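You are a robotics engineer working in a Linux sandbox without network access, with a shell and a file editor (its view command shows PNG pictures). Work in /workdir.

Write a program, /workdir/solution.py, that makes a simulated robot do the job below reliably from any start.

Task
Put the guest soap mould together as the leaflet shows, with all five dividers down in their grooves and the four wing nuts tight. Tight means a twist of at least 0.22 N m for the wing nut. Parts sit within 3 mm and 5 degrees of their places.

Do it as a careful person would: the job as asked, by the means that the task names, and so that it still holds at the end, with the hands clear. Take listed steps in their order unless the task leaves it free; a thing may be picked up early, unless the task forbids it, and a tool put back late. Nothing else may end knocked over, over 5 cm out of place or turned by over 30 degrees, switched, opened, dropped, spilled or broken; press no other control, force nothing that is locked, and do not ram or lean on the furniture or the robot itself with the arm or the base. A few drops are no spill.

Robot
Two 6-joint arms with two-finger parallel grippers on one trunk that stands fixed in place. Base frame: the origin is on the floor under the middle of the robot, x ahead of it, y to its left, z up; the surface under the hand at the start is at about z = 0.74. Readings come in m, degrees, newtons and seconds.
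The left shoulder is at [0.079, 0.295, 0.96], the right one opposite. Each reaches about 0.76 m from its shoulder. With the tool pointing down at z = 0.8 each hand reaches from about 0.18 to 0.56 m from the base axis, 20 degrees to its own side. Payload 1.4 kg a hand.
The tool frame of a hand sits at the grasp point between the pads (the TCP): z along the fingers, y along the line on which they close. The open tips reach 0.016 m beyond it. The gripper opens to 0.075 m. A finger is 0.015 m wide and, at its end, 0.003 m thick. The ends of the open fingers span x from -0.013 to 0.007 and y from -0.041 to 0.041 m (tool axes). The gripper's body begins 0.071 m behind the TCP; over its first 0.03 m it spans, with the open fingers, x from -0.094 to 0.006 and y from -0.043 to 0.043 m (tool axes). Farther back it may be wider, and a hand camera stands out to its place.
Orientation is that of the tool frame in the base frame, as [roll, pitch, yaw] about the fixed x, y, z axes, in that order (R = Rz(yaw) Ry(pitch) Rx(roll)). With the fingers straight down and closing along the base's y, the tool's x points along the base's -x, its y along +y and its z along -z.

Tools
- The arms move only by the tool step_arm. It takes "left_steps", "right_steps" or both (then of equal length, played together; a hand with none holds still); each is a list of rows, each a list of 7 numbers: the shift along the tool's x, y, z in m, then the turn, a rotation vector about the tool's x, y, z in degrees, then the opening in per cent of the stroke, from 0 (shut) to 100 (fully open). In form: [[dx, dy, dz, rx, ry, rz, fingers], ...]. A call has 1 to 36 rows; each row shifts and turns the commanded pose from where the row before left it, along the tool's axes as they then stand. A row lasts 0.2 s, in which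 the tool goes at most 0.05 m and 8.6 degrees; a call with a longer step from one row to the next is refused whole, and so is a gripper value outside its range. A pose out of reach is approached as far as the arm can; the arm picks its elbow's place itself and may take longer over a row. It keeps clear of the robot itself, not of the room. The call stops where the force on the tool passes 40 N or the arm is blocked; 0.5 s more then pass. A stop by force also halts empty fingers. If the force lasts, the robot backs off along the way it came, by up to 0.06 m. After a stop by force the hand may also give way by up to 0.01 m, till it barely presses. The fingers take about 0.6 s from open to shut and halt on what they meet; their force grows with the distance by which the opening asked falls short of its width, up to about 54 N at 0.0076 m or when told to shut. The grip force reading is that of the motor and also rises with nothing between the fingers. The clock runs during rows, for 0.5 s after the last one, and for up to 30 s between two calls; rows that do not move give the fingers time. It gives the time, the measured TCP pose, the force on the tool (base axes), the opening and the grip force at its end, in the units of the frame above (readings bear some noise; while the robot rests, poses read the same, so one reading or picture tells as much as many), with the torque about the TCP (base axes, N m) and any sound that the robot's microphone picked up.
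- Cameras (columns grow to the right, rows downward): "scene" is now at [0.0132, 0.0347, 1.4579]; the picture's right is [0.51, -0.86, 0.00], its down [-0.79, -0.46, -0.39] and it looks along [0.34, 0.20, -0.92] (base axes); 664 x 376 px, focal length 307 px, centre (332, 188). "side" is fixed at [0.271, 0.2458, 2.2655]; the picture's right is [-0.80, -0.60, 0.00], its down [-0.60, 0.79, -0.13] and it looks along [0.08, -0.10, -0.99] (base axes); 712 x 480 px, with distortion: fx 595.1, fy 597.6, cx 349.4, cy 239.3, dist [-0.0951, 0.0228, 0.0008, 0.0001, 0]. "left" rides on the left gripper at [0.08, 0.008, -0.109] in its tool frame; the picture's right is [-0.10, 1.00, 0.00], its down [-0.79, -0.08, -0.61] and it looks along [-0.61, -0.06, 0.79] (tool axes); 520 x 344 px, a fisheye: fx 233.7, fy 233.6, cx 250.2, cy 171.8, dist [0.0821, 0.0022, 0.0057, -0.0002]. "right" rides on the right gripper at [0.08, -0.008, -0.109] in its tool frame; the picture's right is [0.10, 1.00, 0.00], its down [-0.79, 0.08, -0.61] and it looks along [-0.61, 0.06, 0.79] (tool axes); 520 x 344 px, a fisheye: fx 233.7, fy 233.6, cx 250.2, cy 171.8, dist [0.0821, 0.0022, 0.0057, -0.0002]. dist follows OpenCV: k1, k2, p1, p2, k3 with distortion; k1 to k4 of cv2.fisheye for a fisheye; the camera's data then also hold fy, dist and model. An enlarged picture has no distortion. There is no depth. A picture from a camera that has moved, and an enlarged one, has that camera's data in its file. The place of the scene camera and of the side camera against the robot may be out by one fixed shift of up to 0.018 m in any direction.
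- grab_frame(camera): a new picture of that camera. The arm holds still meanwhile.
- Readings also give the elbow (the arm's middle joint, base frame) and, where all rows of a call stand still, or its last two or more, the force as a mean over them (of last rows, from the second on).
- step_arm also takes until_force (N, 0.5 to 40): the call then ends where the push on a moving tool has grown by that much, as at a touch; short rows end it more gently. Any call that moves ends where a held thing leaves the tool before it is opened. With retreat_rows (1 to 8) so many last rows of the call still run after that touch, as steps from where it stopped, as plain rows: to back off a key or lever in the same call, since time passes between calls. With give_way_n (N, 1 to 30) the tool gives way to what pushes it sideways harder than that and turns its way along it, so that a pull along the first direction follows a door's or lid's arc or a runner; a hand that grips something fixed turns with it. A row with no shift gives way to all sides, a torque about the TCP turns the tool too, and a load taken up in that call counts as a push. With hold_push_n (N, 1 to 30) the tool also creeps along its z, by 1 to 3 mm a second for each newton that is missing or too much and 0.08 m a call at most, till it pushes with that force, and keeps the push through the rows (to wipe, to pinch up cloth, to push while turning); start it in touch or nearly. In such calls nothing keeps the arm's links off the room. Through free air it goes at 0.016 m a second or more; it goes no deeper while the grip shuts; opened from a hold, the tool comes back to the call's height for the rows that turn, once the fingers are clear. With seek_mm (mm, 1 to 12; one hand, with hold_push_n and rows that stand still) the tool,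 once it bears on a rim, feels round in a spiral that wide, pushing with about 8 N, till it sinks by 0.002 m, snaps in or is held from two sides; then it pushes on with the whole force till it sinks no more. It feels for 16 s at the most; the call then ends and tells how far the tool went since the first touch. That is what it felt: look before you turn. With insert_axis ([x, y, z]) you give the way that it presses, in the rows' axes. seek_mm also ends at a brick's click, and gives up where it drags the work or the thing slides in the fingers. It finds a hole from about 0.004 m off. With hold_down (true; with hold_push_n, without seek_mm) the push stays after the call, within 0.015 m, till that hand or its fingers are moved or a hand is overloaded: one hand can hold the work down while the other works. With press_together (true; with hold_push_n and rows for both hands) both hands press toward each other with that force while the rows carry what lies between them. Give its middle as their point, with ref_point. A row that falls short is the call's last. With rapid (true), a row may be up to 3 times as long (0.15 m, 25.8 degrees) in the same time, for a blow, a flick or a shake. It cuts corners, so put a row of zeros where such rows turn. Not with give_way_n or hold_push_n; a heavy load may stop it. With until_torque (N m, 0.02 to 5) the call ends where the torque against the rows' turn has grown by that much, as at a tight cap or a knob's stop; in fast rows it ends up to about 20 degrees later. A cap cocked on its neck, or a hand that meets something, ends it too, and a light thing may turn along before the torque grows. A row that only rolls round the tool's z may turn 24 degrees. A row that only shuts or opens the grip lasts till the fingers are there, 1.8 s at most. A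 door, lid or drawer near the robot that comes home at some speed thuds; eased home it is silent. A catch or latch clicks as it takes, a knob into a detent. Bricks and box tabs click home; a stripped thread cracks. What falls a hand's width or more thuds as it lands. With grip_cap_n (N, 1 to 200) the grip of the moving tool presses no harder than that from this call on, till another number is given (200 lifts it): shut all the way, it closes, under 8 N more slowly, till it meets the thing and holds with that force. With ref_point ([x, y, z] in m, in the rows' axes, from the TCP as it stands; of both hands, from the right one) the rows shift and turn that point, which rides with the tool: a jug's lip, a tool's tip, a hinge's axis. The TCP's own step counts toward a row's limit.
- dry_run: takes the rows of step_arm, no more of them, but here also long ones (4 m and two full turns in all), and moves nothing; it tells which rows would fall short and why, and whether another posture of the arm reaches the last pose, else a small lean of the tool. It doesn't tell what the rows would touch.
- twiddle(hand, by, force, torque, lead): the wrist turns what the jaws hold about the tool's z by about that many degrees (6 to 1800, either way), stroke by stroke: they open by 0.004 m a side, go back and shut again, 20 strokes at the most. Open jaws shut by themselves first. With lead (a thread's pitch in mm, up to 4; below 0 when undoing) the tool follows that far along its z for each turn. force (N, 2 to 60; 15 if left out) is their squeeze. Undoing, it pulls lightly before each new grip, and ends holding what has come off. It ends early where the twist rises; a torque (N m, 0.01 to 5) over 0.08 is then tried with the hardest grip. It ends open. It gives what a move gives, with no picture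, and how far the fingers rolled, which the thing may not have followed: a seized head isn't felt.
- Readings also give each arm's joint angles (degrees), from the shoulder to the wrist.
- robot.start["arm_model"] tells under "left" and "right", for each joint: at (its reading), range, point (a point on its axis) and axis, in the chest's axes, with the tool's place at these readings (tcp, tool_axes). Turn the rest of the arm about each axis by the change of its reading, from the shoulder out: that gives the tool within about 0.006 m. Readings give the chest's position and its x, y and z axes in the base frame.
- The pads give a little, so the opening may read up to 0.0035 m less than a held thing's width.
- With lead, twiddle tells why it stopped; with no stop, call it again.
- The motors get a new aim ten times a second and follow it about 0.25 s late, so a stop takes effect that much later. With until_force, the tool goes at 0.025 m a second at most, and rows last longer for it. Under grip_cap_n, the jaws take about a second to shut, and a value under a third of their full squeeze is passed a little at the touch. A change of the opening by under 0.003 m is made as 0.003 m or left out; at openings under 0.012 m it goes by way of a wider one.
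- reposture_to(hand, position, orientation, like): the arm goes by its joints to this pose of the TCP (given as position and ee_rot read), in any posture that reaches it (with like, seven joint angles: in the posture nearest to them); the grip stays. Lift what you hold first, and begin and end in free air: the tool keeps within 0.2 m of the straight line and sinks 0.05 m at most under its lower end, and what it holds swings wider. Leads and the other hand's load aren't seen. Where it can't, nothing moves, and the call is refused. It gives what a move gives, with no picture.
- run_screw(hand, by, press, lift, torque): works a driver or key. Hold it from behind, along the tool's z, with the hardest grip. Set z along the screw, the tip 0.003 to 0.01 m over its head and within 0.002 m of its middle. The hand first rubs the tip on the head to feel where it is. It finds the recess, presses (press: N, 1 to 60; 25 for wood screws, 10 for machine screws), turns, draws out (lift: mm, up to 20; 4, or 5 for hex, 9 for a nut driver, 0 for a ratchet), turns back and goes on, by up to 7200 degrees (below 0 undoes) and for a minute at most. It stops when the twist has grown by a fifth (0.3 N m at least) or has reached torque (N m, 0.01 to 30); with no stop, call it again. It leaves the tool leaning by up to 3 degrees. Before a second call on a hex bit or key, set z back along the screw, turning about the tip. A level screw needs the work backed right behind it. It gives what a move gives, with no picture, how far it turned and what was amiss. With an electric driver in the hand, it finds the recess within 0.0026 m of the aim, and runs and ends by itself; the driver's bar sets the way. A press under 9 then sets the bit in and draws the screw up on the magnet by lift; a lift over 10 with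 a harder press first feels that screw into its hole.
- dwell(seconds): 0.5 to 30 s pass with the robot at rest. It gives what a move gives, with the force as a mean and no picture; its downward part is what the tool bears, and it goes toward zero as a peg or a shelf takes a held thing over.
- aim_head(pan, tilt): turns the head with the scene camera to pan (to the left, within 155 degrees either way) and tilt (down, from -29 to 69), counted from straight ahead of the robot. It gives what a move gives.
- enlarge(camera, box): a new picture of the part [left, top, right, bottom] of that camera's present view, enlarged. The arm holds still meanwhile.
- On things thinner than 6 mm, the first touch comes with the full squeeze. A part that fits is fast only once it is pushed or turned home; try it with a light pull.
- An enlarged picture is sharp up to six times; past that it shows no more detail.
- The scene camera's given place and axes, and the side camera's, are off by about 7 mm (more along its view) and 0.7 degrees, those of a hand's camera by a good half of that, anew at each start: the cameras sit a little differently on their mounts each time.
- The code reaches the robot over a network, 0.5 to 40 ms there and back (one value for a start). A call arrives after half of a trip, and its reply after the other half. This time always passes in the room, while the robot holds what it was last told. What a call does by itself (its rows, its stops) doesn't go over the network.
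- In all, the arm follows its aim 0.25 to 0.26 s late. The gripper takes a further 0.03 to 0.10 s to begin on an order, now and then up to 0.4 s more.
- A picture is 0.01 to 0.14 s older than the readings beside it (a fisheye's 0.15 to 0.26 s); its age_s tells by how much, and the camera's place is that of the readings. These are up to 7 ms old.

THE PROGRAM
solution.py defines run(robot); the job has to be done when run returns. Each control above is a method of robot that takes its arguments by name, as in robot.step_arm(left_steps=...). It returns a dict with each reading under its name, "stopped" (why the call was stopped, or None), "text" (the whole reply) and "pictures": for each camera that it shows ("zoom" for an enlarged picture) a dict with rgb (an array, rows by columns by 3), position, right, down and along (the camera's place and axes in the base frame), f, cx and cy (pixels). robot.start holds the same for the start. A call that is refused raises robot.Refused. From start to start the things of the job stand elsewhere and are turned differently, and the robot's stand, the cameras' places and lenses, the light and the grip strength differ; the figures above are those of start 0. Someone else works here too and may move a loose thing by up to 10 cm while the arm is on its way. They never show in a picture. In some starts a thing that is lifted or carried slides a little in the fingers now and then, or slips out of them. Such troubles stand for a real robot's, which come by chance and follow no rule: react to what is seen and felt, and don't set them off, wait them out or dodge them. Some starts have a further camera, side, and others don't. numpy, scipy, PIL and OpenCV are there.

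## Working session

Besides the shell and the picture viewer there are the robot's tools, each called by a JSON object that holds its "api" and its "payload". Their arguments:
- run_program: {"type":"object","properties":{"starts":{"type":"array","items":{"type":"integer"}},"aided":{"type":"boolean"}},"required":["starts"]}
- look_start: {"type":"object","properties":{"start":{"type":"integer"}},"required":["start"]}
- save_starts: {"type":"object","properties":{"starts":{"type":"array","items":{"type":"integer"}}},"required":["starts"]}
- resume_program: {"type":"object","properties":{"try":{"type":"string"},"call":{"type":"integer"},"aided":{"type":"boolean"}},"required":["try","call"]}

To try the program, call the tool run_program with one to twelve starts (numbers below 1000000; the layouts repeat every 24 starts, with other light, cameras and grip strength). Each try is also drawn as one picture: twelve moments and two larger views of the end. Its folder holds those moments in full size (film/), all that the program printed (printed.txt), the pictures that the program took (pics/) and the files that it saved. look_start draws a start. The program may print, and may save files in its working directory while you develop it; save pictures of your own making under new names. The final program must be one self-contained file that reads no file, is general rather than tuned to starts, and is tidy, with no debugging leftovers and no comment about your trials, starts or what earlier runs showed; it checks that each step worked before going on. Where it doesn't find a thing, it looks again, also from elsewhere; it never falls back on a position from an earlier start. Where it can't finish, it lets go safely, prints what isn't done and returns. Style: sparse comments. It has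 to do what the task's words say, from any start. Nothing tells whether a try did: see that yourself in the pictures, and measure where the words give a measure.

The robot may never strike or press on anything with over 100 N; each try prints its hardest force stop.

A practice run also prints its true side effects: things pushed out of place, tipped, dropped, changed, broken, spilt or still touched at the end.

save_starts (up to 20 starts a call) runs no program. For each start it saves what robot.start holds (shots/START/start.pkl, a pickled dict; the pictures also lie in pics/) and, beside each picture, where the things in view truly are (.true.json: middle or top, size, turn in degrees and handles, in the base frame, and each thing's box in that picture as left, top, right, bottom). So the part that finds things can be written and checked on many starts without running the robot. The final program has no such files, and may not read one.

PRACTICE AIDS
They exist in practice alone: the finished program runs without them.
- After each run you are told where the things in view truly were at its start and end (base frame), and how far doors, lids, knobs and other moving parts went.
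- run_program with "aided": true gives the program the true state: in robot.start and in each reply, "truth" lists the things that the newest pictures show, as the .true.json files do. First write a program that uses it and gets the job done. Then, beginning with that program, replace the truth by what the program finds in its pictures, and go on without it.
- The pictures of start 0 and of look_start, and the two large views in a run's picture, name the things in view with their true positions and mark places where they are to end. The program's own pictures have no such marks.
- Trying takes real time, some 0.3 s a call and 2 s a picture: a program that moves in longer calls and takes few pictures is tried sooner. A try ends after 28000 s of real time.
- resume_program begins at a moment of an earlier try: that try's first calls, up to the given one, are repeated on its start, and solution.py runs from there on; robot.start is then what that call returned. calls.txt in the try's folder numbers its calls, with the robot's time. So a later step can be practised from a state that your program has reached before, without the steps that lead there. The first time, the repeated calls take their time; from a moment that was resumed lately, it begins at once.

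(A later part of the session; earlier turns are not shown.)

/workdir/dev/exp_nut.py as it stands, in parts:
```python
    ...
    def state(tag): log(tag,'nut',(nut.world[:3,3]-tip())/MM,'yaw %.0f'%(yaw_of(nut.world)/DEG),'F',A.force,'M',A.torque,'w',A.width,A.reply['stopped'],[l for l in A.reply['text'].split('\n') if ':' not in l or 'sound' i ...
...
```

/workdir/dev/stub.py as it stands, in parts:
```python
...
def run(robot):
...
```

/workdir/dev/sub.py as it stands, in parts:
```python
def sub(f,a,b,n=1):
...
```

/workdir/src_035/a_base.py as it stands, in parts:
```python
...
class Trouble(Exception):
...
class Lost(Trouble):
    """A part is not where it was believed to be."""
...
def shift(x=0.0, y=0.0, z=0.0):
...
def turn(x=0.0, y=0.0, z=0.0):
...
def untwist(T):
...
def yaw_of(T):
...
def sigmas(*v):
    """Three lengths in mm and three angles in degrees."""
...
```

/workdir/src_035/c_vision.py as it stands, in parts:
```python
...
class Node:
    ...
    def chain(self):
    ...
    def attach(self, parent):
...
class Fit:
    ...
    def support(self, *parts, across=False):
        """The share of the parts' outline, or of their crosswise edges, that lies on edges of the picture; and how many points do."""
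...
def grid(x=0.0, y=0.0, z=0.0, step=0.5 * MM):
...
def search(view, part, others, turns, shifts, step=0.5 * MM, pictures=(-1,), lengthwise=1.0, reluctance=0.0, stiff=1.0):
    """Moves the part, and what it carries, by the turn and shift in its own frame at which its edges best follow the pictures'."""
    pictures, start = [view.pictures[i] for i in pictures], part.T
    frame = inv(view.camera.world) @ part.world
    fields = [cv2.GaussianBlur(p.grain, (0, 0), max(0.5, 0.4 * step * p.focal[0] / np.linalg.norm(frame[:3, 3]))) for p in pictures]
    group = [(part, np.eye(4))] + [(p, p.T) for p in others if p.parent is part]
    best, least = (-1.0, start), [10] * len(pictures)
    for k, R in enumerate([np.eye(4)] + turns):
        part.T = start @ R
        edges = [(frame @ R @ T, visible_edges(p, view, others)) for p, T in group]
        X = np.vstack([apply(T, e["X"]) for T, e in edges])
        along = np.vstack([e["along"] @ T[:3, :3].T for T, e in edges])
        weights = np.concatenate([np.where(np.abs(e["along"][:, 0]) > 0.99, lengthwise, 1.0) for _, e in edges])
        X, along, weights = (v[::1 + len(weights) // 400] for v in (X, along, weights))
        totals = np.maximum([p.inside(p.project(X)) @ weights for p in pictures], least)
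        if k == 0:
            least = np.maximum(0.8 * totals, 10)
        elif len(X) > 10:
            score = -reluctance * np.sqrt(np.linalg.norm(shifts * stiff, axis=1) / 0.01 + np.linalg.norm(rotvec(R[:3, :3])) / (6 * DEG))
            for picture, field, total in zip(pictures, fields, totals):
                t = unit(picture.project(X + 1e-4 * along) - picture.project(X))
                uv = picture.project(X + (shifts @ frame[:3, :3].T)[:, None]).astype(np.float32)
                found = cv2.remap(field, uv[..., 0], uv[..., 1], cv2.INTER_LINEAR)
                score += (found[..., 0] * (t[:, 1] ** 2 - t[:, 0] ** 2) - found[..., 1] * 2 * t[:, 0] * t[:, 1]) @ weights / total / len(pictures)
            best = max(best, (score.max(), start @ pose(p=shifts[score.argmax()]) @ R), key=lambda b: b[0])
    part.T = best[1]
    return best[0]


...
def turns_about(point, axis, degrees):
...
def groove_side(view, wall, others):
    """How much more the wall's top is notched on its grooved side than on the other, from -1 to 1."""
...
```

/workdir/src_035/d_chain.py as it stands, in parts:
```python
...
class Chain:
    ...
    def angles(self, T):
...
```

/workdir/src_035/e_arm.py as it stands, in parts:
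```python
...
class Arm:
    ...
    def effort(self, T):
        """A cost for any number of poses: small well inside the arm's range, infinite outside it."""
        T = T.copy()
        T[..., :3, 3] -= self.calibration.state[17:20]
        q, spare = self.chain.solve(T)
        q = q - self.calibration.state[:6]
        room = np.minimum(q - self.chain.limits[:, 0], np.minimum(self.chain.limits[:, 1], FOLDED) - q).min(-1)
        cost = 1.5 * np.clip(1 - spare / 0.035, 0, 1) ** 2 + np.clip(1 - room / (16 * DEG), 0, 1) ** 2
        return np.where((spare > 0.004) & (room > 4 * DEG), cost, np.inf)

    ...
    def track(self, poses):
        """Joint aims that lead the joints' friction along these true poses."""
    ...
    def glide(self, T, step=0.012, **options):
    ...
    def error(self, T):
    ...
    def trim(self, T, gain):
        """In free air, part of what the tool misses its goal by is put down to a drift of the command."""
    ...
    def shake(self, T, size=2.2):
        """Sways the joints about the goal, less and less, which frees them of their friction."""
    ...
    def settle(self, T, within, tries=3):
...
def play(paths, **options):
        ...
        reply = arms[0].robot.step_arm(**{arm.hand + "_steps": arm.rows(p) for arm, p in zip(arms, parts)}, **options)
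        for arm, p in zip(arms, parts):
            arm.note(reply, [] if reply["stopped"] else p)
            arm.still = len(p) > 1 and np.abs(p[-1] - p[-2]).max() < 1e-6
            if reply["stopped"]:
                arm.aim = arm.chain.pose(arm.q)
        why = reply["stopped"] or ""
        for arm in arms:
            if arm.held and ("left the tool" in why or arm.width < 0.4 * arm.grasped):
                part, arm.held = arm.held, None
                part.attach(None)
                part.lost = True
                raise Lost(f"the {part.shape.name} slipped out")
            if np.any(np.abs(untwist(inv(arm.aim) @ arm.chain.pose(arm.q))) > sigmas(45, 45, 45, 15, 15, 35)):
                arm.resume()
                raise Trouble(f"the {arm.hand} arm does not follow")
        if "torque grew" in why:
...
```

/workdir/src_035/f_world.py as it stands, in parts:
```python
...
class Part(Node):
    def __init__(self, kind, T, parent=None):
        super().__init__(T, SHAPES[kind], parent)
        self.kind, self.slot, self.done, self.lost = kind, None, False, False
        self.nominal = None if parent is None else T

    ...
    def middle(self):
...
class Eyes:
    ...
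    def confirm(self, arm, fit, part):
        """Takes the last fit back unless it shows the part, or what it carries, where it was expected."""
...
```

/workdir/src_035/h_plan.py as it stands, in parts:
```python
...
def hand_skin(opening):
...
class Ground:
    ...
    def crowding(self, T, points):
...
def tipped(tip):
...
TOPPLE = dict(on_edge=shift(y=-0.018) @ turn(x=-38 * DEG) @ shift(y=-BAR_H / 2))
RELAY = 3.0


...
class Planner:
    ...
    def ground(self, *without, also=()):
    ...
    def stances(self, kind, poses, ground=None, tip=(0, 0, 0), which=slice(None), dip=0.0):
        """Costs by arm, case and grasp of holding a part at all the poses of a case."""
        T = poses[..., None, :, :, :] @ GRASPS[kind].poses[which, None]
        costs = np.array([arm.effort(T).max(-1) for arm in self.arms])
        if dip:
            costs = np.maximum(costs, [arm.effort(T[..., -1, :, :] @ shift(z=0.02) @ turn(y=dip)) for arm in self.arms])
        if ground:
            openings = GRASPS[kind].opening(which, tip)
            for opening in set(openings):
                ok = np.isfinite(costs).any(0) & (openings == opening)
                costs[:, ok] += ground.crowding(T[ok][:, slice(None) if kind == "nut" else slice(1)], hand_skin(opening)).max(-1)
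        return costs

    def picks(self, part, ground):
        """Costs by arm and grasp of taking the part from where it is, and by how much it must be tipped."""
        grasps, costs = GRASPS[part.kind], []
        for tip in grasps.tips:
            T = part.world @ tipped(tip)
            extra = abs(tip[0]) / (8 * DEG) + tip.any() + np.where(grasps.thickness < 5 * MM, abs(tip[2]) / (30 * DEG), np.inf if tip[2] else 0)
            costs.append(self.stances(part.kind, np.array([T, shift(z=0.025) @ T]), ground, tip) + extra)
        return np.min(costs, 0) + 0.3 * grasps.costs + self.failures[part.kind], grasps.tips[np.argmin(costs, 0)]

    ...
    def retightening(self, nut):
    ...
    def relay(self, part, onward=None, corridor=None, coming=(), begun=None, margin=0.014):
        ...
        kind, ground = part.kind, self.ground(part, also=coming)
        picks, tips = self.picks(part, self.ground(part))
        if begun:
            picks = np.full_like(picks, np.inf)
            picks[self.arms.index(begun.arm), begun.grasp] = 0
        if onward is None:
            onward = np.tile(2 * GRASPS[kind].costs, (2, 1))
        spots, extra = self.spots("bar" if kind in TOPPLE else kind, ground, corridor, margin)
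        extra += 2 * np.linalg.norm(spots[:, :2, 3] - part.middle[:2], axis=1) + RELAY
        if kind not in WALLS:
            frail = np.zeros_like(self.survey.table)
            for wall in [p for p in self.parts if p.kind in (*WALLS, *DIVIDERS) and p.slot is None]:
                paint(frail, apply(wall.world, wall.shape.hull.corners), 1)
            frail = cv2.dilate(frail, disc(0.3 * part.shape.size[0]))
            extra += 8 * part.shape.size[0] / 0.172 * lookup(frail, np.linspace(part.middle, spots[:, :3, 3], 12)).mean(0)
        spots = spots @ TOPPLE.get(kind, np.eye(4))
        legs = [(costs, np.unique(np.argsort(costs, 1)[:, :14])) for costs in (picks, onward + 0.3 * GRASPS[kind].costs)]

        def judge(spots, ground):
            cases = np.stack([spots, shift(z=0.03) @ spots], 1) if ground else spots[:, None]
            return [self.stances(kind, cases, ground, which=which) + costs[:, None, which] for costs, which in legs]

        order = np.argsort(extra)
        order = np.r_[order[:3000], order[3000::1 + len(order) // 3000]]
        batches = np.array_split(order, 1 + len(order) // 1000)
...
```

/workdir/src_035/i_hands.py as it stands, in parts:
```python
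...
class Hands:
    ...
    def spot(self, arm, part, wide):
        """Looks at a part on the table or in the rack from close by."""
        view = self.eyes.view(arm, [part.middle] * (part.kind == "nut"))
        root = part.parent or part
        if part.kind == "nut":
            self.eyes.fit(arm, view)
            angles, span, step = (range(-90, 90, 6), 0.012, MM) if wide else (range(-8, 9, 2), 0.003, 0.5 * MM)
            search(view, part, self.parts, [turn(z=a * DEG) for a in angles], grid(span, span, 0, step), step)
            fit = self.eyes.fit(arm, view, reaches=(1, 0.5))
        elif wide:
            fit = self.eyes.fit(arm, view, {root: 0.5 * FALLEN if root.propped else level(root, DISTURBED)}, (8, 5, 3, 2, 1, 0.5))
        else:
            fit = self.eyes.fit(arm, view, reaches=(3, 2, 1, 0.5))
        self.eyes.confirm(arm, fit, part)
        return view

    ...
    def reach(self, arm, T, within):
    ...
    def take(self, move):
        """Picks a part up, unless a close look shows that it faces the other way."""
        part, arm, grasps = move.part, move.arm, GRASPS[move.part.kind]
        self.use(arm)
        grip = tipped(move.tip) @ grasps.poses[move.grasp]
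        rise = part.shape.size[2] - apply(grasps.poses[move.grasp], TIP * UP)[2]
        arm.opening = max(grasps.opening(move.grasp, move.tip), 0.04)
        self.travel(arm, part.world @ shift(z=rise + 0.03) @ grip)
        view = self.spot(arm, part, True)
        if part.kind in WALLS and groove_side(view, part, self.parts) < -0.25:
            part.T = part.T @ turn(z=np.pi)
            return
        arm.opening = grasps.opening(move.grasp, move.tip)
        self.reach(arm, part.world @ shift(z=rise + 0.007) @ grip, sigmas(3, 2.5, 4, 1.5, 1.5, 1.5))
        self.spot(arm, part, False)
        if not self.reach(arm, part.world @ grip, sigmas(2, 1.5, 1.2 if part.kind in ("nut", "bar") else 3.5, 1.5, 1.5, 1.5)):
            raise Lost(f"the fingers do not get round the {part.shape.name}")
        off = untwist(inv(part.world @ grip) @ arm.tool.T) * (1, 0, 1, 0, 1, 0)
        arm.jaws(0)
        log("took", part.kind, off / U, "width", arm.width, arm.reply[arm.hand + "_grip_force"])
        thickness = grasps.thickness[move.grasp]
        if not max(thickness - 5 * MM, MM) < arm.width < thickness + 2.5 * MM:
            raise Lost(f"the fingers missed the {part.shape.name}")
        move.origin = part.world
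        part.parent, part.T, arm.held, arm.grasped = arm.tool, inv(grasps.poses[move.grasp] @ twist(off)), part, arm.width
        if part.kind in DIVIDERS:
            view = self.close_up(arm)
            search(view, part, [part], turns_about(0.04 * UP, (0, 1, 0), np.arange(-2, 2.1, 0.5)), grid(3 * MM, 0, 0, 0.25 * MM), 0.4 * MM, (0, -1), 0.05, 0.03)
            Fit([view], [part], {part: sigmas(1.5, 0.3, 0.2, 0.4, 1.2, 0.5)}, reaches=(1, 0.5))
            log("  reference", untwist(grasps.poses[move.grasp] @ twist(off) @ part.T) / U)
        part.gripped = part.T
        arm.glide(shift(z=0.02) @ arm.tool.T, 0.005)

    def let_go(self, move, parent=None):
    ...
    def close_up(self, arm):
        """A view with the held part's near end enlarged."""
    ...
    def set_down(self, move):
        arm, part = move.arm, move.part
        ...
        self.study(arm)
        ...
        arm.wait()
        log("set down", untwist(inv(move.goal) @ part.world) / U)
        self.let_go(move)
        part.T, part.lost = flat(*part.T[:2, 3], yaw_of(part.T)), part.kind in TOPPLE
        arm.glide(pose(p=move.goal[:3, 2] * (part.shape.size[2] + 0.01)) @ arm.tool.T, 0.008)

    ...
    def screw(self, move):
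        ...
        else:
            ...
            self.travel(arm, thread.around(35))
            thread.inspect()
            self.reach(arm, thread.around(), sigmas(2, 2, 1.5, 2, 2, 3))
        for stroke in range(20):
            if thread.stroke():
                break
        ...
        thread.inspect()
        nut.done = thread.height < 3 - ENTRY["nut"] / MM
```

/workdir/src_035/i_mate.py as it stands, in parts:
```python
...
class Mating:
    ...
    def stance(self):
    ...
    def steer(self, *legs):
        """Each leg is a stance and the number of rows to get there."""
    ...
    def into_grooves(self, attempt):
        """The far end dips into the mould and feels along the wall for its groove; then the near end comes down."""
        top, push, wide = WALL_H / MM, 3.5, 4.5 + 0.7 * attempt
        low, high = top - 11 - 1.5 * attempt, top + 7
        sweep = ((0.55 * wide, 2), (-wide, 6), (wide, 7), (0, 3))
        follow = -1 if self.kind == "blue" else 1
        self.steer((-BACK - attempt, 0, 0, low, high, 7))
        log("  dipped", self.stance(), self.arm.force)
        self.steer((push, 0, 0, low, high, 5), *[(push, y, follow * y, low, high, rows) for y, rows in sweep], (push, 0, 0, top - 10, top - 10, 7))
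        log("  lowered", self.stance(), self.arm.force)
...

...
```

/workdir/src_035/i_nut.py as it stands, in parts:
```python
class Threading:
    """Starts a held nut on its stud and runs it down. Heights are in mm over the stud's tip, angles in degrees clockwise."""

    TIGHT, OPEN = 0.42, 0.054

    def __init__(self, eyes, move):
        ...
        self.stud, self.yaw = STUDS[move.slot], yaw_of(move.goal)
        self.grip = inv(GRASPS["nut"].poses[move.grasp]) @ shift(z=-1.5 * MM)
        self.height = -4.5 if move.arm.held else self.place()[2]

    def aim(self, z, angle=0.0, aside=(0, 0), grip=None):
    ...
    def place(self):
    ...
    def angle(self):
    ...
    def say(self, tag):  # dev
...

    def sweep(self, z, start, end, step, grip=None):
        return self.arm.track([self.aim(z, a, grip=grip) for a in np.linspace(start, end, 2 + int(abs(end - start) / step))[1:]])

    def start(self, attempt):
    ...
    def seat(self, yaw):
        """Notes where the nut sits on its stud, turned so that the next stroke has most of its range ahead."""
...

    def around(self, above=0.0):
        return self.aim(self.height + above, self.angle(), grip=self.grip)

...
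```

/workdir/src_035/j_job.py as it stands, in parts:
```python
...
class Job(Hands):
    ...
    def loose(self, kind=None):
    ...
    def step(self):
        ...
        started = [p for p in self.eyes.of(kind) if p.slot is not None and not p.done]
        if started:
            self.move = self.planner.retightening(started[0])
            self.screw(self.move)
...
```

```bash
cd /workdir && python3 - <<'E'
import glob,re,numpy as np,collections
R=collections.defaultdict(list)
for f in sorted(glob.glob('/workdir/runs/03[125]_start*/log.txt')):
    cur=None
    for l in open(f):
        if 'MOVE' in l: kind=l.split('MOVE ')[1].split()[0].split('>')[0]; att=-1
        num=lambda: [float(x) for x in re.findall(r'-?\d+\.\d*',l.split('[',1)[1])]
        if 'TRUE-model' in l: tm=[float(x) for x in re.findall(r'-?\d+\.\d*',l.split('after')[1])]
        if ' dipped ' in l:
            att+=1; cur=dict(run=f.split('/')[3],att=att,dip=num()[:5],tm=tm[:3],ok=False,swept=False); R[kind].append(cur)
        if ' swept ' in l: cur['swept']=True
        if ' placed ' in l and cur and 'nut' not in l and kind in R: cur['ok']=True
for k,v in R.items():
    a=[c for c in v if c['att']==0]; d=np.array([c['dip'] for c in a]); t=np.array([c['tm'] for c in a])
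    print(k,len(a),'first ok',sum(c['ok'] for c in a),'swept',sum(c['swept'] for c in a),'mean',d.mean(0).round(1),'sd',d.std(0).round(1),'true-model',t.mean(0).round(1),t.std(0).round(1),'dip>33.5',(d[:,3]>33.5).sum())
    for c in v:
        if not c['ok'] or c['att']: print('   ',c)
E
```

```text
short 36 first ok 33 swept 4 mean [-9.8 -0.4 -0.3 32.2 49.7] sd [1.4 1.2 1.  1.5 1.2] true-model [ 0.  -0.2  1.4] [1.1 0.4 0.7] dip>33.5 7
    {'run': '032_start37', 'att': 0, 'dip': [-9.16, -1.38, -1.08, 33.9, 50.64], 'tm': [-1.4, -0.3, 1.4], 'ok': False, 'swept': True}
    {'run': '032_start37', 'att': 1, 'dip': [-10.42, -1.18, -0.5, 32.06, 50.41], 'tm': [-0.1, 0.3, 1.5], 'ok': True, 'swept': False}
    {'run': '035_start44', 'att': 0, 'dip': [-8.98, -1.27, -1.02, 34.43, 51.1], 'tm': [-0.8, -0.4, 1.6], 'ok': False, 'swept': True}
    {'run': '035_start44', 'att': 1, 'dip': [-9.65, -1.16, -0.84, 30.69, 49.73], 'tm': [-0.0, -0.5, 0.7], 'ok': True, 'swept': False}
    {'run': '035_start65', 'att': 0, 'dip': [-8.44, 2.07, 1.76, 34.06, 50.97], 'tm': [1.6, 0.5, 0.9], 'ok': False, 'swept': True}
    {'run': '035_start65', 'att': 1, 'dip': [-10.99, 0.56, 0.5, 31.58, 50.44], 'tm': [1.1, 0.9, 0.6], 'ok': True, 'swept': False}
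yellow 36 first ok 32 swept 5 mean [-10.   -1.3  -1.   32.7  50.2] sd [1.7 1.4 1.3 2.8 1.9] true-model [-1.  -0.1  2.2] [1.3 0.6 2.5] dip>33.5 12
    {'run': '031_start30', 'att': 0, 'dip': [-7.69, -4.28, -3.65, 36.38, 52.75], 'tm': [-1.7, 0.6, 0.8], 'ok': False, 'swept': True}
    {'run': '031_start30', 'att': 1, 'dip': [-8.38, -3.08, -2.9, 34.8, 52.56], 'tm': [-1.3, 0.5, 2.1], 'ok': True, 'swept': False}
    {'run': '032_start35', 'att': 0, 'dip': [-10.24, -1.04, -0.6, 33.97, 51.43], 'tm': [2.6, 0.3, 0.8], 'ok': False, 'swept': True}
    {'run': '032_start35', 'att': 1, 'dip': [-12.6, 0.1, 0.43, 31.54, 51.03], 'tm': [1.2, 0.4, 1.4], 'ok': True, 'swept': False}
    {'run': '035_start43', 'att': 0, 'dip': [-7.3, -1.93, -1.73, 36.47, 52.79], 'tm': [-0.9, -0.9, 0.1], 'ok': False, 'swept': True}
    {'run': '035_start43', 'att': 1, 'dip': [-9.2, -2.35, -1.64, 32.9, 50.56], 'tm': [-0.4, 0.3, -0.1], 'ok': True, 'swept': False}
    {'run': '035_start45', 'att': 0, 'dip': [-8.42, -2.48, -2.07, 36.35, 52.3], 'tm': [-1.7, -0.3, 2.9], 'ok': False, 'swept': True}
    {'run': '035_start45', 'att': 1, 'dip': [-8.43, -3.85, -3.26, 35.18, 52.41], 'tm': [-1.9, -1.1, 2.8], 'ok': False, 'swept': True}
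    {'run': '035_start45', 'att': 2, 'dip': [-9.22, -4.03, -3.32, 33.31, 51.7], 'tm': [-1.6, -0.3, 3.0], 'ok': True, 'swept': False}
blue 54 first ok 38 swept 18 mean [-10.3   0.5   0.4  33.4  51. ] sd [1.5 1.6 1.4 4.4 3.6] true-model [-2.  -0.2  2.9] [1.2 0.6 1.3] dip>33.5 22
    {'run': '031_start33', 'att': 0, 'dip': [-9.89, 0.3, 0.36, 32.16, 49.81], 'tm': [-1.4, 0.9, 2.8], 'ok': False, 'swept': True}
    {'run': '031_start33', 'att': 1, 'dip': [-11.27, -0.17, -0.46, 31.22, 50.38], 'tm': [-1.1, 0.0, 2.6], 'ok': True, 'swept': False}
    {'run': '031_start33', 'att': 0, 'dip': [-8.63, 1.15, 1.13, 33.98, 51.12], 'tm': [-2.3, -0.6, 2.2], 'ok': False, 'swept': True}
    {'run': '031_start33', 'att': 1, 'dip': [-9.69, 0.15, 0.1, 32.32, 50.9], 'tm': [-2.5, -0.5, 2.2], 'ok': False, 'swept': True}
    {'run': '031_start33', 'att': 2, 'dip': [-11.05, 1.53, 1.5, 31.79, 51.84], 'tm': [-2.4, -0.8, 2.2], 'ok': True, 'swept': True}
    {'run': '032_start36', 'att': 0, 'dip': [-9.6, 2.05, 1.51, 34.8, 51.79], 'tm': [-3.1, -0.6, 3.1], 'ok': False, 'swept': True}
    {'run': '032_start36', 'att': 1, 'dip': [-10.24, -2.11, -1.74, 40.95, 58.35], 'tm': [-3.1, -1.6, 3.7], 'ok': True, 'swept': False}
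    {'run': '032_start39', 'att': 0, 'dip': [-9.84, -0.77, -0.55, 37.72, 54.95], 'tm': [-4.3, -0.7, 4.4], 'ok': False, 'swept': True}
    {'run': '032_start39', 'att': 1, 'dip': [-9.75, -3.28, -2.6, 38.64, 56.23], 'tm': [-4.2, -1.1, 4.6], 'ok': True, 'swept': False}
    {'run': '032_start40', 'att': 0, 'dip': [-10.49, -0.25, -0.04, 32.65, 50.63], 'tm': [0.4, 0.1, 2.7], 'ok': False, 'swept': True}
    {'run': '032_start40', 'att': 1, 'dip': [-10.88, 0.42, -0.06, 31.97, 50.59], 'tm': [-0.4, 0.5, 2.1], 'ok': True, 'swept': False}
    {'run': '032_start40', 'att': 0, 'dip': [-9.57, 1.05, 0.47, 30.92, 48.54], 'tm': [-1.8, 1.5, 5.8], 'ok': False, 'swept': False}
    {'run': '032_start40', 'att': 1, 'dip': [-10.7, -0.04, -0.15, 31.59, 50.47], 'tm': [-1.9, 0.9, 3.5], 'ok': False, 'swept': False}
    {'run': '032_start40', 'att': 2, 'dip': [-12.55, 0.75, 0.4, 30.34, 50.98], 'tm': [-1.8, 1.5, 4.1], 'ok': True, 'swept': False}
    {'run': '032_start42', 'att': 0, 'dip': [-11.92, 0.1, -0.33, 30.05, 48.25], 'tm': [-1.6, 0.1, 1.9], 'ok': False, 'swept': True}
    {'run': '032_start42', 'att': 1, 'dip': [-12.3, 0.22, 0.09, 29.38, 48.24], 'tm': [-1.3, -0.7, 1.9], 'ok': True, 'swept': False}
    {'run': '035_start45', 'att': 0, 'dip': [-11.66, -1.42, -1.35, 27.6, 45.98], 'tm': [-1.9, -0.5, 2.6], 'ok': False, 'swept': True}
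    {'run': '035_start45', 'att': 1, 'dip': [-10.19, -0.16, -0.08, 34.18, 52.58], 'tm': [-2.3, -0.7, 2.0], 'ok': True, 'swept': False}
    {'run': '035_start46', 'att': 0, 'dip': [-8.27, 4.4, 4.24, 42.17, 58.49], 'tm': [-0.3, -0.8, 2.6], 'ok': False, 'swept': True}
    {'run': '035_start46', 'att': 1, 'dip': [-11.89, -0.02, -0.25, 28.52, 47.67], 'tm': [-0.9, -0.1, 3.5], 'ok': True, 'swept': False}
    {'run': '035_start46', 'att': 0, 'dip': [-8.54, 3.6, 3.16, 39.5, 55.86], 'tm': [-2.4, -1.4, 3.0], 'ok': False, 'swept': True}
    {'run': '035_start46', 'att': 1, 'dip': [-10.05, 3.03, 2.55, 40.28, 57.82], 'tm': [-2.6, -1.2, 3.3], 'ok': False, 'swept': True}
    {'run': '035_start46', 'att': 2, 'dip': [-9.38, 3.82, 3.47, 40.68, 58.92], 'tm': [-1.8, -0.1, 1.0], 'ok': False, 'swept': True}
    {'run': '035_start46', 'att': 3, 'dip': [-14.78, -0.21, -0.56, 25.52, 47.72], 'tm': [-3.0, -0.6, 3.7], 'ok': True, 'swept': False}
    {'run': '035_start46', 'att': 0, 'dip': [-12.57, 1.21, 1.35, 28.66, 46.99], 'tm': [-1.2, -0.8, 0.9], 'ok': False, 'swept': True}
    {'run': '035_start46', 'att': 1, 'dip': [-11.59, 0.08, -0.13, 28.88, 48.5], 'tm': [-1.6, -1.1, -0.2], 'ok': True, 'swept': False}
    {'run': '035_start47', 'att': 0, 'dip': [-8.42, 2.91, 1.99, 43.34, 58.92], 'tm': [-1.5, -0.4, 2.5], 'ok': False, 'swept': True}
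    {'run': '035_start47', 'att': 1, 'dip': [-11.34, 0.85, 0.51, 33.49, 53.13], 'tm': [-0.7, -0.9, 3.2], 'ok': True, 'swept': False}
    {'run': '035_start51', 'att': 0, 'dip': [-8.28, 1.33, 1.53, 35.47, 52.35], 'tm': [-0.9, -0.7, 3.4], 'ok': False, 'swept': True}
    {'run': '035_start51', 'att': 1, 'dip': [-7.69, 3.87, 3.41, 42.0, 59.12], 'tm': [-1.3, -1.2, 3.5], 'ok': False, 'swept': True}
    {'run': '035_start51', 'att': 2, 'dip': [-8.5, 2.09, 2.0, 42.23, 60.86], 'tm': [-0.4, -1.4, 2.8], 'ok': False, 'swept': True}
    {'run': '035_start51', 'att': 3, 'dip': [-11.02, 2.18, 2.27, 33.49, 55.1], 'tm': [-0.6, -0.9, 3.3], 'ok': False, 'swept': True}
    {'run': '035_start51', 'att': 4, 'dip': [-7.39, 1.0, 1.16, 34.95, 51.91], 'tm': [-0.1, -0.1, 3.7], 'ok': True, 'swept': False}
    {'run': '035_start51', 'att': 0, 'dip': [-9.47, 1.69, 1.73, 34.3, 52.04], 'tm': [-1.7, -0.4, 2.3], 'ok': False, 'swept': True}
    {'run': '035_start51', 'att': 1, 'dip': [-11.81, 0.41, 0.28, 30.21, 49.32], 'tm': [-1.8, -1.4, 2.4], 'ok': True, 'swept': False}
    {'run': '035_start63', 'att': 0, 'dip': [-10.81, 0.96, 0.43, 32.12, 49.7], 'tm': [-3.9, 0.2, 3.6], 'ok': False, 'swept': False}
    {'run': '035_start63', 'att': 1, 'dip': [-12.21, 0.32, -0.17, 29.39, 48.65], 'tm': [-3.5, -0.1, 3.0], 'ok': False, 'swept': False}
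    {'run': '035_start63', 'att': 2, 'dip': [-13.13, 0.88, 0.15, 28.33, 49.07], 'tm': [-4.2, -0.4, 3.5], 'ok': False, 'swept': False}
    {'run': '035_start63', 'att': 3, 'dip': [-14.22, 0.37, 0.14, 26.64, 48.89], 'tm': [-3.7, 0.5, 3.7], 'ok': True, 'swept': False}
    {'run': '035_start65', 'att': 0, 'dip': [-9.11, 0.65, 0.98, 30.75, 48.5], 'tm': [-3.7, -1.1, 8.9], 'ok': False, 'swept': False}
    {'run': '035_start65', 'att': 1, 'dip': [-8.27, 3.74, 3.58, 36.01, 53.28], 'tm': [-2.8, -0.8, 8.6], 'ok': False, 'swept': True}
    {'run': '035_start65', 'att': 2, 'dip': [-8.6, 3.64, 3.47, 36.33, 54.88], 'tm': [-2.7, -1.4, 8.6], 'ok': False, 'swept': False}
    {'run': '035_start65', 'att': 3, 'dip': [-8.37, 3.46, 3.39, 34.54, 54.33], 'tm': [-3.1, 0.0, 9.3], 'ok': False, 'swept': False}
    {'run': '035_start65', 'att': 4, 'dip': [-12.56, -0.11, -0.6, 32.3, 50.65], 'tm': [-2.3, -0.9, 8.6], 'ok': True, 'swept': False}
```

```bash
cd /workdir && cat dev/sub.py && python3 - <<'E'
exec(open('/workdir/dev/sub.py').read())
# threading
sub('i_n','''    TIGHT, OPEN = 0.42, 0.054
''','''    TIGHT, OPEN, SEATED = 0.42, 0.054, -ENTRY["nut"] / MM
''')
sub('i_n','''        self.grip = inv(GRASPS["nut"].poses[move.grasp]) @ shift(z=-1.5 * MM)
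        self.height = -4.5 if move.arm.held else self.place()[2]
''','''        self.grip = inv(GRASPS["nut"].poses[move.grasp])
        self.height = -4.5 if move.arm.held else self.place()[2]
''')
sub('i_n','''    def sweep(self, z, start, end, step, grip=None):
        return self.arm.track([self.aim(z, a, grip=grip) for a in np.linspace(start, end, 2 + int(abs(end - start) / step))[1:]])
''','''    def sweep(self, z, start, end, step):
        return self.arm.track([self.aim(z, a) for a in np.linspace(start, end, 2 + int(abs(end - start) / step))[1:]])
''')
s=open('/workdir/src/i_nut.py').read()
i=s.index('    def around(')
s=s[:i]+'''    def around(self, above=0.0, ahead=0.0):
        """The fingertips reach down to the nut's foot, but stay clear of the bar."""
        return self.aim(max(self.height - 2.5, self.SEATED + 1.5) + above, self.angle() + ahead, grip=self.grip)

    def release(self):
        self.height = max(self.height - 0.5, self.SEATED)
        self.arm.held, self.arm.opening = None, self.OPEN
        self.seat(yaw_of(self.nut.world))

    def inspect(self):
        """Makes sure that the nut is on its stud, and finds how it is turned. Its height shows only roughly."""
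        view = self.eyes.view(self.arm, [self.nut.middle])
        self.eyes.fit(self.arm, view)
        shifts = grid(MM, MM, 7 * MM) + (-6 - self.height) * MM * UP
        search(view, self.nut, self.eyes.parts, turns_about((0, 0, 0), UP, range(-90, 90, 5)), shifts, reluctance=0.02)
        fit = self.eyes.fit(self.arm, view, {self.nut: sigmas(0.3, 0.3, 1, 0.5, 0.5, 3)}, (1, 0.5))
        log("  placed nut", self.place(), untwist(inv(self.nut.nominal) @ self.nut.T) / U, "counted", self.height, "%.2f/%d" % fit.support(self.nut))
        if fit.support(self.nut)[0] < 0.4:
            self.nut.slot, self.nut.lost = None, True
            self.nut.attach(None)
            raise Lost("the wing nut is not on its stud")
        self.height = max(min(self.height, self.place()[2]), self.SEATED)
        self.seat(yaw_of(self.nut.world))

    def swing_back(self, look):
        arm, end = self.arm, self.angle()
        self.release()
        left = np.linspace(1, 0, 2 + int(abs(end - self.angle()) / 23))[1:]
        arc = [self.around(5 * min(4 * t, 1), t * (end - self.angle())) for t in left]
        arm.run([arm.chain.angles(arm.aim)] + arm.track(arc), rapid=True)
        arm.trim(self.around(), 0.3)
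        if look:
            self.eyes.fit(arm, self.eyes.view(arm))
        e = arm.error(self.around())  # dev
        self.line_up()
        log("   back", e / U, arm.error(self.around()) / U)

    def line_up(self):
        within = sigmas(2.5, 2.5, np.interp(self.height, (self.SEATED + 1, self.SEATED + 4), (1.3, 2.5)), 2.5, 2.5, 4)
        self.arm.settle(self.around(), within, 4)
        if np.any(np.abs(self.arm.error(self.around())) > 1.7 * within):
            raise Trouble("the fingers do not get round the wing nut on its stud")

    def stroke(self):
        """Grips the hub and turns it on by half a turn, slowly once the bar is near; tells whether it came tight."""
        arm, nut, z = self.arm, self.nut, self.height - 0.5
        nut.attach(arm.tool)
        nut.T[1, 3] = 0
        arm.held, arm.opening = nut, 0
        free = z > self.SEATED + 1.2
        path = [arm.chain.angles(arm.aim)] + self.sweep(z, self.angle(), 180, 23 if free else 7.8)
        stopped = arm.run(path, until_torque=0.33, rapid=free)
        self.say("stroke")
        if not 0.01 < arm.width < 0.017:
            raise Trouble("the fingers missed the hub of the wing nut")
        while stopped:
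            start = self.angle()
            for extra in range(4, 25, 4):
                arm.run(arm.track([self.aim(z, start + extra)] * 3))
                self.say("  extra %d" % extra)
                if arm.torque[2] > self.TIGHT:
                    arm.run([arm.q] * 2)
                    return True
            stopped = self.angle() < 170 and arm.run(self.sweep(z, self.angle(), 180, 7.8), until_torque=0.33)
        return False
'''
open('/workdir/src/i_nut.py','w').write(s)
sub('e_a','''            if arm.held and ("left the tool" in why or arm.width < 0.4 * arm.grasped):''','''            if arm.held and arm.held.slot is None and ("left the tool" in why or arm.width < 0.4 * arm.grasped):''')
sub('e_a','''        q = q - self.calibration.state[:6]
''','''        q = q - self.calibration.state[:6]
        spare = np.minimum(spare, self.chain.links[:2].sum() * (1 - np.cos(np.maximum(q[..., 2], 0) / 2)))
''')
sub('e_a','''cost = 1.5 * np.clip(1 - spare / 0.035, 0, 1) ** 2 + np.clip(1 - room / (16 * DEG), 0, 1) ** 2
        return np.where((spare > 0.004) & (room > 4 * DEG), cost, np.inf)''','''cost = sum(weight * np.clip(1 - left, 0, 1) ** 2 for weight, left in ((1.5, spare / 0.035), (4, spare / 0.014), (1, room / (16 * DEG))))
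        return np.where((spare > 0.005) & (room > 4 * DEG), cost, np.inf)''')
sub('i_h','''            thread.inspect()
            self.reach(arm, thread.around(), sigmas(2, 2, 1.5, 2, 2, 3))
''','''            thread.inspect()
            arm.glide(thread.around(), 0.006)
            thread.line_up()
''')
sub('i_h','''        nut.done = thread.height < 3 - ENTRY["nut"] / MM''','''        if thread.height > Threading.SEATED + 3:
            raise Trouble("the wing nut is stuck above the bar")
        nut.done = True''')
sub('j_j','''        if started:
            self.move = self.planner.retightening(started[0])''','''        if started and not self.loose(kind):
            self.move = self.planner.retightening(started[0])''')
# take
sub('i_h','''        """Picks a part up, unless a close look shows that it faces the other way."""''','''        """Picks a part up, unless a close look shows that it lies otherwise than the move was planned for."""''')
sub('i_h','''        view = self.spot(arm, part, True)
        if part.kind in WALLS and groove_side(view, part, self.parts) < -0.25:
            part.T = part.T @ turn(z=np.pi)
            return
''','''        planned, cost = part.world, self.planner.pick_cost(move)
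        view = self.spot(arm, part, True)
        if part.kind in WALLS and groove_side(view, part, self.parts) < -0.25:
            part.T = part.T @ turn(z=np.pi)
            return
        if np.any(np.abs(untwist(inv(planned) @ part.world)) > sigmas(3, 3, 3, 3, 3, 3)) and self.planner.pick_cost(move) > cost + 1.3:
            log("  REPLAN", untwist(inv(planned) @ part.world) / U, cost, self.planner.pick_cost(move))
            return
''')
sub('h_p','''    def picks(self, part, ground):
        """Costs by arm and grasp of taking the part from where it is, and by how much it must be tipped."""
        grasps, costs = GRASPS[part.kind], []
        for tip in grasps.tips:
            T = part.world @ tipped(tip)
''','''    def descents(self, part, ground, tip, which=slice(None)):
        T = part.world @ tipped(tip)
        return self.stances(part.kind, np.array([T, shift(z=0.025) @ T]), ground, tip, which)

    def pick_cost(self, move):
        return self.descents(move.part, self.ground(move.part), move.tip, [move.grasp])[self.arms.index(move.arm), 0]

    def picks(self, part, ground):
        """Costs by arm and grasp of taking the part from where it is, and by how much it must be tipped."""
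        grasps, costs = GRASPS[part.kind], []
        for tip in grasps.tips:
''')
sub('h_p','''costs.append(self.stances(part.kind, np.array([T, shift(z=0.025) @ T]), ground, tip) + extra)''','''costs.append(self.descents(part, ground, tip) + extra)''')
sub('h_p','''                costs[:, ok] += ground.crowding(T[ok][:, slice(None) if kind == "nut" else slice(1)], hand_skin(opening)).max(-1)
''','''                costs[:, ok] += ground.crowding(T[ok][:, slice(None) if kind == "nut" else slice(1)], hand_skin(opening)).max(-1)
                if kind == "nut":
                    costs[:, ok] += 1.5 * (ground.gap(T[ok][:, 0], SIGHT, 2 * MM) < 0)
''')
sub('h_p','''RELAY = 3.0
''','''SIGHT = np.linspace((0.012, 0, -0.01), (0.08, 0, -0.125), 20)
RELAY = 3.0
''')
sub('h_p','''part.middle[:2], axis=1) + RELAY
''','''part.middle[:2], axis=1) + RELAY + 0.5 * part.relays
''')
sub('h_p','''(picks, onward + 0.3 * GRASPS[kind].costs)]''','''(picks, onward + 0.3 * GRASPS[kind].costs + self.failures[kind])]''')
sub('f_w','''        self.kind, self.slot, self.done, self.lost = kind, None, False, False
''','''        self.kind, self.slot, self.done, self.lost, self.relays = kind, None, False, False, 0
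''')
sub('i_h','''        self.let_go(move)
        part.T, part.lost''','''        self.let_go(move)
        part.relays += 1
        part.T, part.lost''')
# spot
sub('i_h','''(range(-90, 90, 6), 0.012, MM) if wide else (range(-8, 9, 2), 0.003, 0.5 * MM)
            search(view, part, self.parts, [turn(z=a * DEG) for a in angles], grid(span, span, 0, step), step)
''','''(range(-90, 90, 6), 0.012, MM) if wide else (range(-8, 9, 2), 0.003, 0.5 * MM)
            for _ in range(1 + wide):
                score = search(view, part, self.parts, [turn(z=a * DEG) for a in angles], grid(span, span, 0, step), step)
                log("  search %.2f" % score)
                if score > 0.4:
                    break
                span *= 2.5
''')
sub('i_h','''        self.eyes.confirm(arm, fit, part)
        return view''','''        if wide or fit.support(part)[1] > 15:
            self.eyes.confirm(arm, fit, part)
        return view''')
sub('c_v','''[10] * len(pictures)''','''[50] * len(pictures)''')
sub('c_v','''np.maximum(0.8 * totals, 10)''','''np.maximum(0.8 * totals, 50)''')
# dividers
sub('i_h','''        if part.kind in DIVIDERS:
            view = self.close_up(arm)''','''        if part.kind in DIVIDERS:
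            part.T = part.T @ shift(z=1.5 * MM)
            view = self.close_up(arm)''')
sub('i_m','''        top, push, wide = WALL_H / MM, 3.5, 4.5 + 0.7 * attempt
        low, high = top - 11 - 1.5 * attempt, top + 7
''','''        top, push, wide = WALL_H / MM, 4 + 0.7 * attempt, 4.5 + 0.7 * attempt
        low, high = top - 12.5 - 2.5 * attempt, top + 7 - attempt
''')
sub('i_m','''        self.steer((-BACK - attempt, 0, 0, low, high, 7))
        log("  dipped", self.stance(), self.arm.force)
''','''        dip = (-BACK - attempt, 0, 0, low, high)
        self.steer((*dip, 7))
        log("  dipped", self.stance(), self.arm.force)
        if self.stance()[3] > low + 3 or abs(self.stance()[1]) > 2.2:
            self.arm.shake(self.aim(*dip))
            log("  shaken", self.stance(), self.arm.force)
''')
E
grep -n "def support" -A14 src/c_vision.py; grep -n "search(" src/*.py | cut -c1-140
```

```text
def sub(f,a,b,n=1):
    f=f if '/' in f else [x for x in __import__('glob').glob('/workdir/src/*.py') if x.split('/')[-1].startswith(f)][0]
    s=open(f).read(); assert a in s,(f,a); assert n!=1 or s.count(a)==1,(f,a,s.count(a)); open(f,'w').write(s.replace(a,b) if n!=1 else s.replace(a,b,1))
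273:    def support(self, *parts, across=False):
274-        """The share of the parts' outline, or of their crosswise edges, that lies on edges of the picture; and how many points do."""
275-        hits = [((m["worth"] > 0.15) & (np.abs(m["error"]) < np.hypot(0.8, 0.5 * MM * m["scale"])))[m["across" if across else "outline"]]
276-                for m in self.matches if m["part"] in parts]
277-        hits = np.concatenate(hits) if hits else np.zeros(0)
278-        return (hits.mean() if len(hits) else 0.0), int(hits.sum())
279-
280-    def doubt(self, node):
281-        k = 6 * self.nodes.index(node)
282-        return self.cov[k:k + 6, k:k + 6]
283-
284-
285-def swing_onto(view, parts, node, span=7 * DEG):
286-    """Turns `node` about the camera so that the parts' outlines meet their colours in the first picture."""
287-    picture, Tc = view.pictures[0], view.camera.world
src/c_vision.py:314:def search(view, part, others, turns, shifts, step=0.5 * MM, pictures=(-1,), lengthwise=1.0, reluctance=0.0, stiff=1.0):
src/g_survey.py:172:                score = search(self.view, nut, self.parts, [turn(z=a * DEG) for a in range(0, 180, 10)], grid(0.009, 0.0
src/g_survey.py:235:            search(self.view, root, self.parts, turns_about((0, 0, 0), UP, range(-40, 41, 2)), grid(0.12, 0.12, 0, 3 * M
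src/i_hands.py:101:                score = search(view, part, self.parts, [turn(z=a * DEG) for a in angles], grid(span, span, 0, step), step
src/i_hands.py:178:            search(view, part, [part], turns_about(0.04 * UP, (0, 1, 0), np.arange(-2, 2.1, 0.5)), grid(3 * MM, 0, 0, 0.2
src/i_hands.py:200:            search(view, part, [part], turns_about(pivot, (0, 1, 0), range(-18, 19, 3)), grid(2 * MM, 0, 4 * MM) - 3 * MM
src/i_hands.py:203:            search(view, part, [part], turns_about(pivot, (0, 1, 0), range(-24, 25, 2)), shifts, MM, (0, -1), 0.25, 0.08,
src/i_hands.py:265:        search(view, self.base, self.parts, turns_about(stud, UP, range(-16, 17)), grid(0.008, 0.008, 0, 2 * MM), 2 * MM)
src/i_hands.py:289:        search(view, part, self.parts, turns_about((0, 0, 0), (0, 1, 0), range(-14, 15)), grid(0, 0, 0.014, MM) + 0.012 *
src/i_nut.py:74:        search(view, self.nut, self.eyes.parts, turns_about((0, 0, 0), UP, range(-90, 90, 5)), shifts, reluctance=0.02)
```

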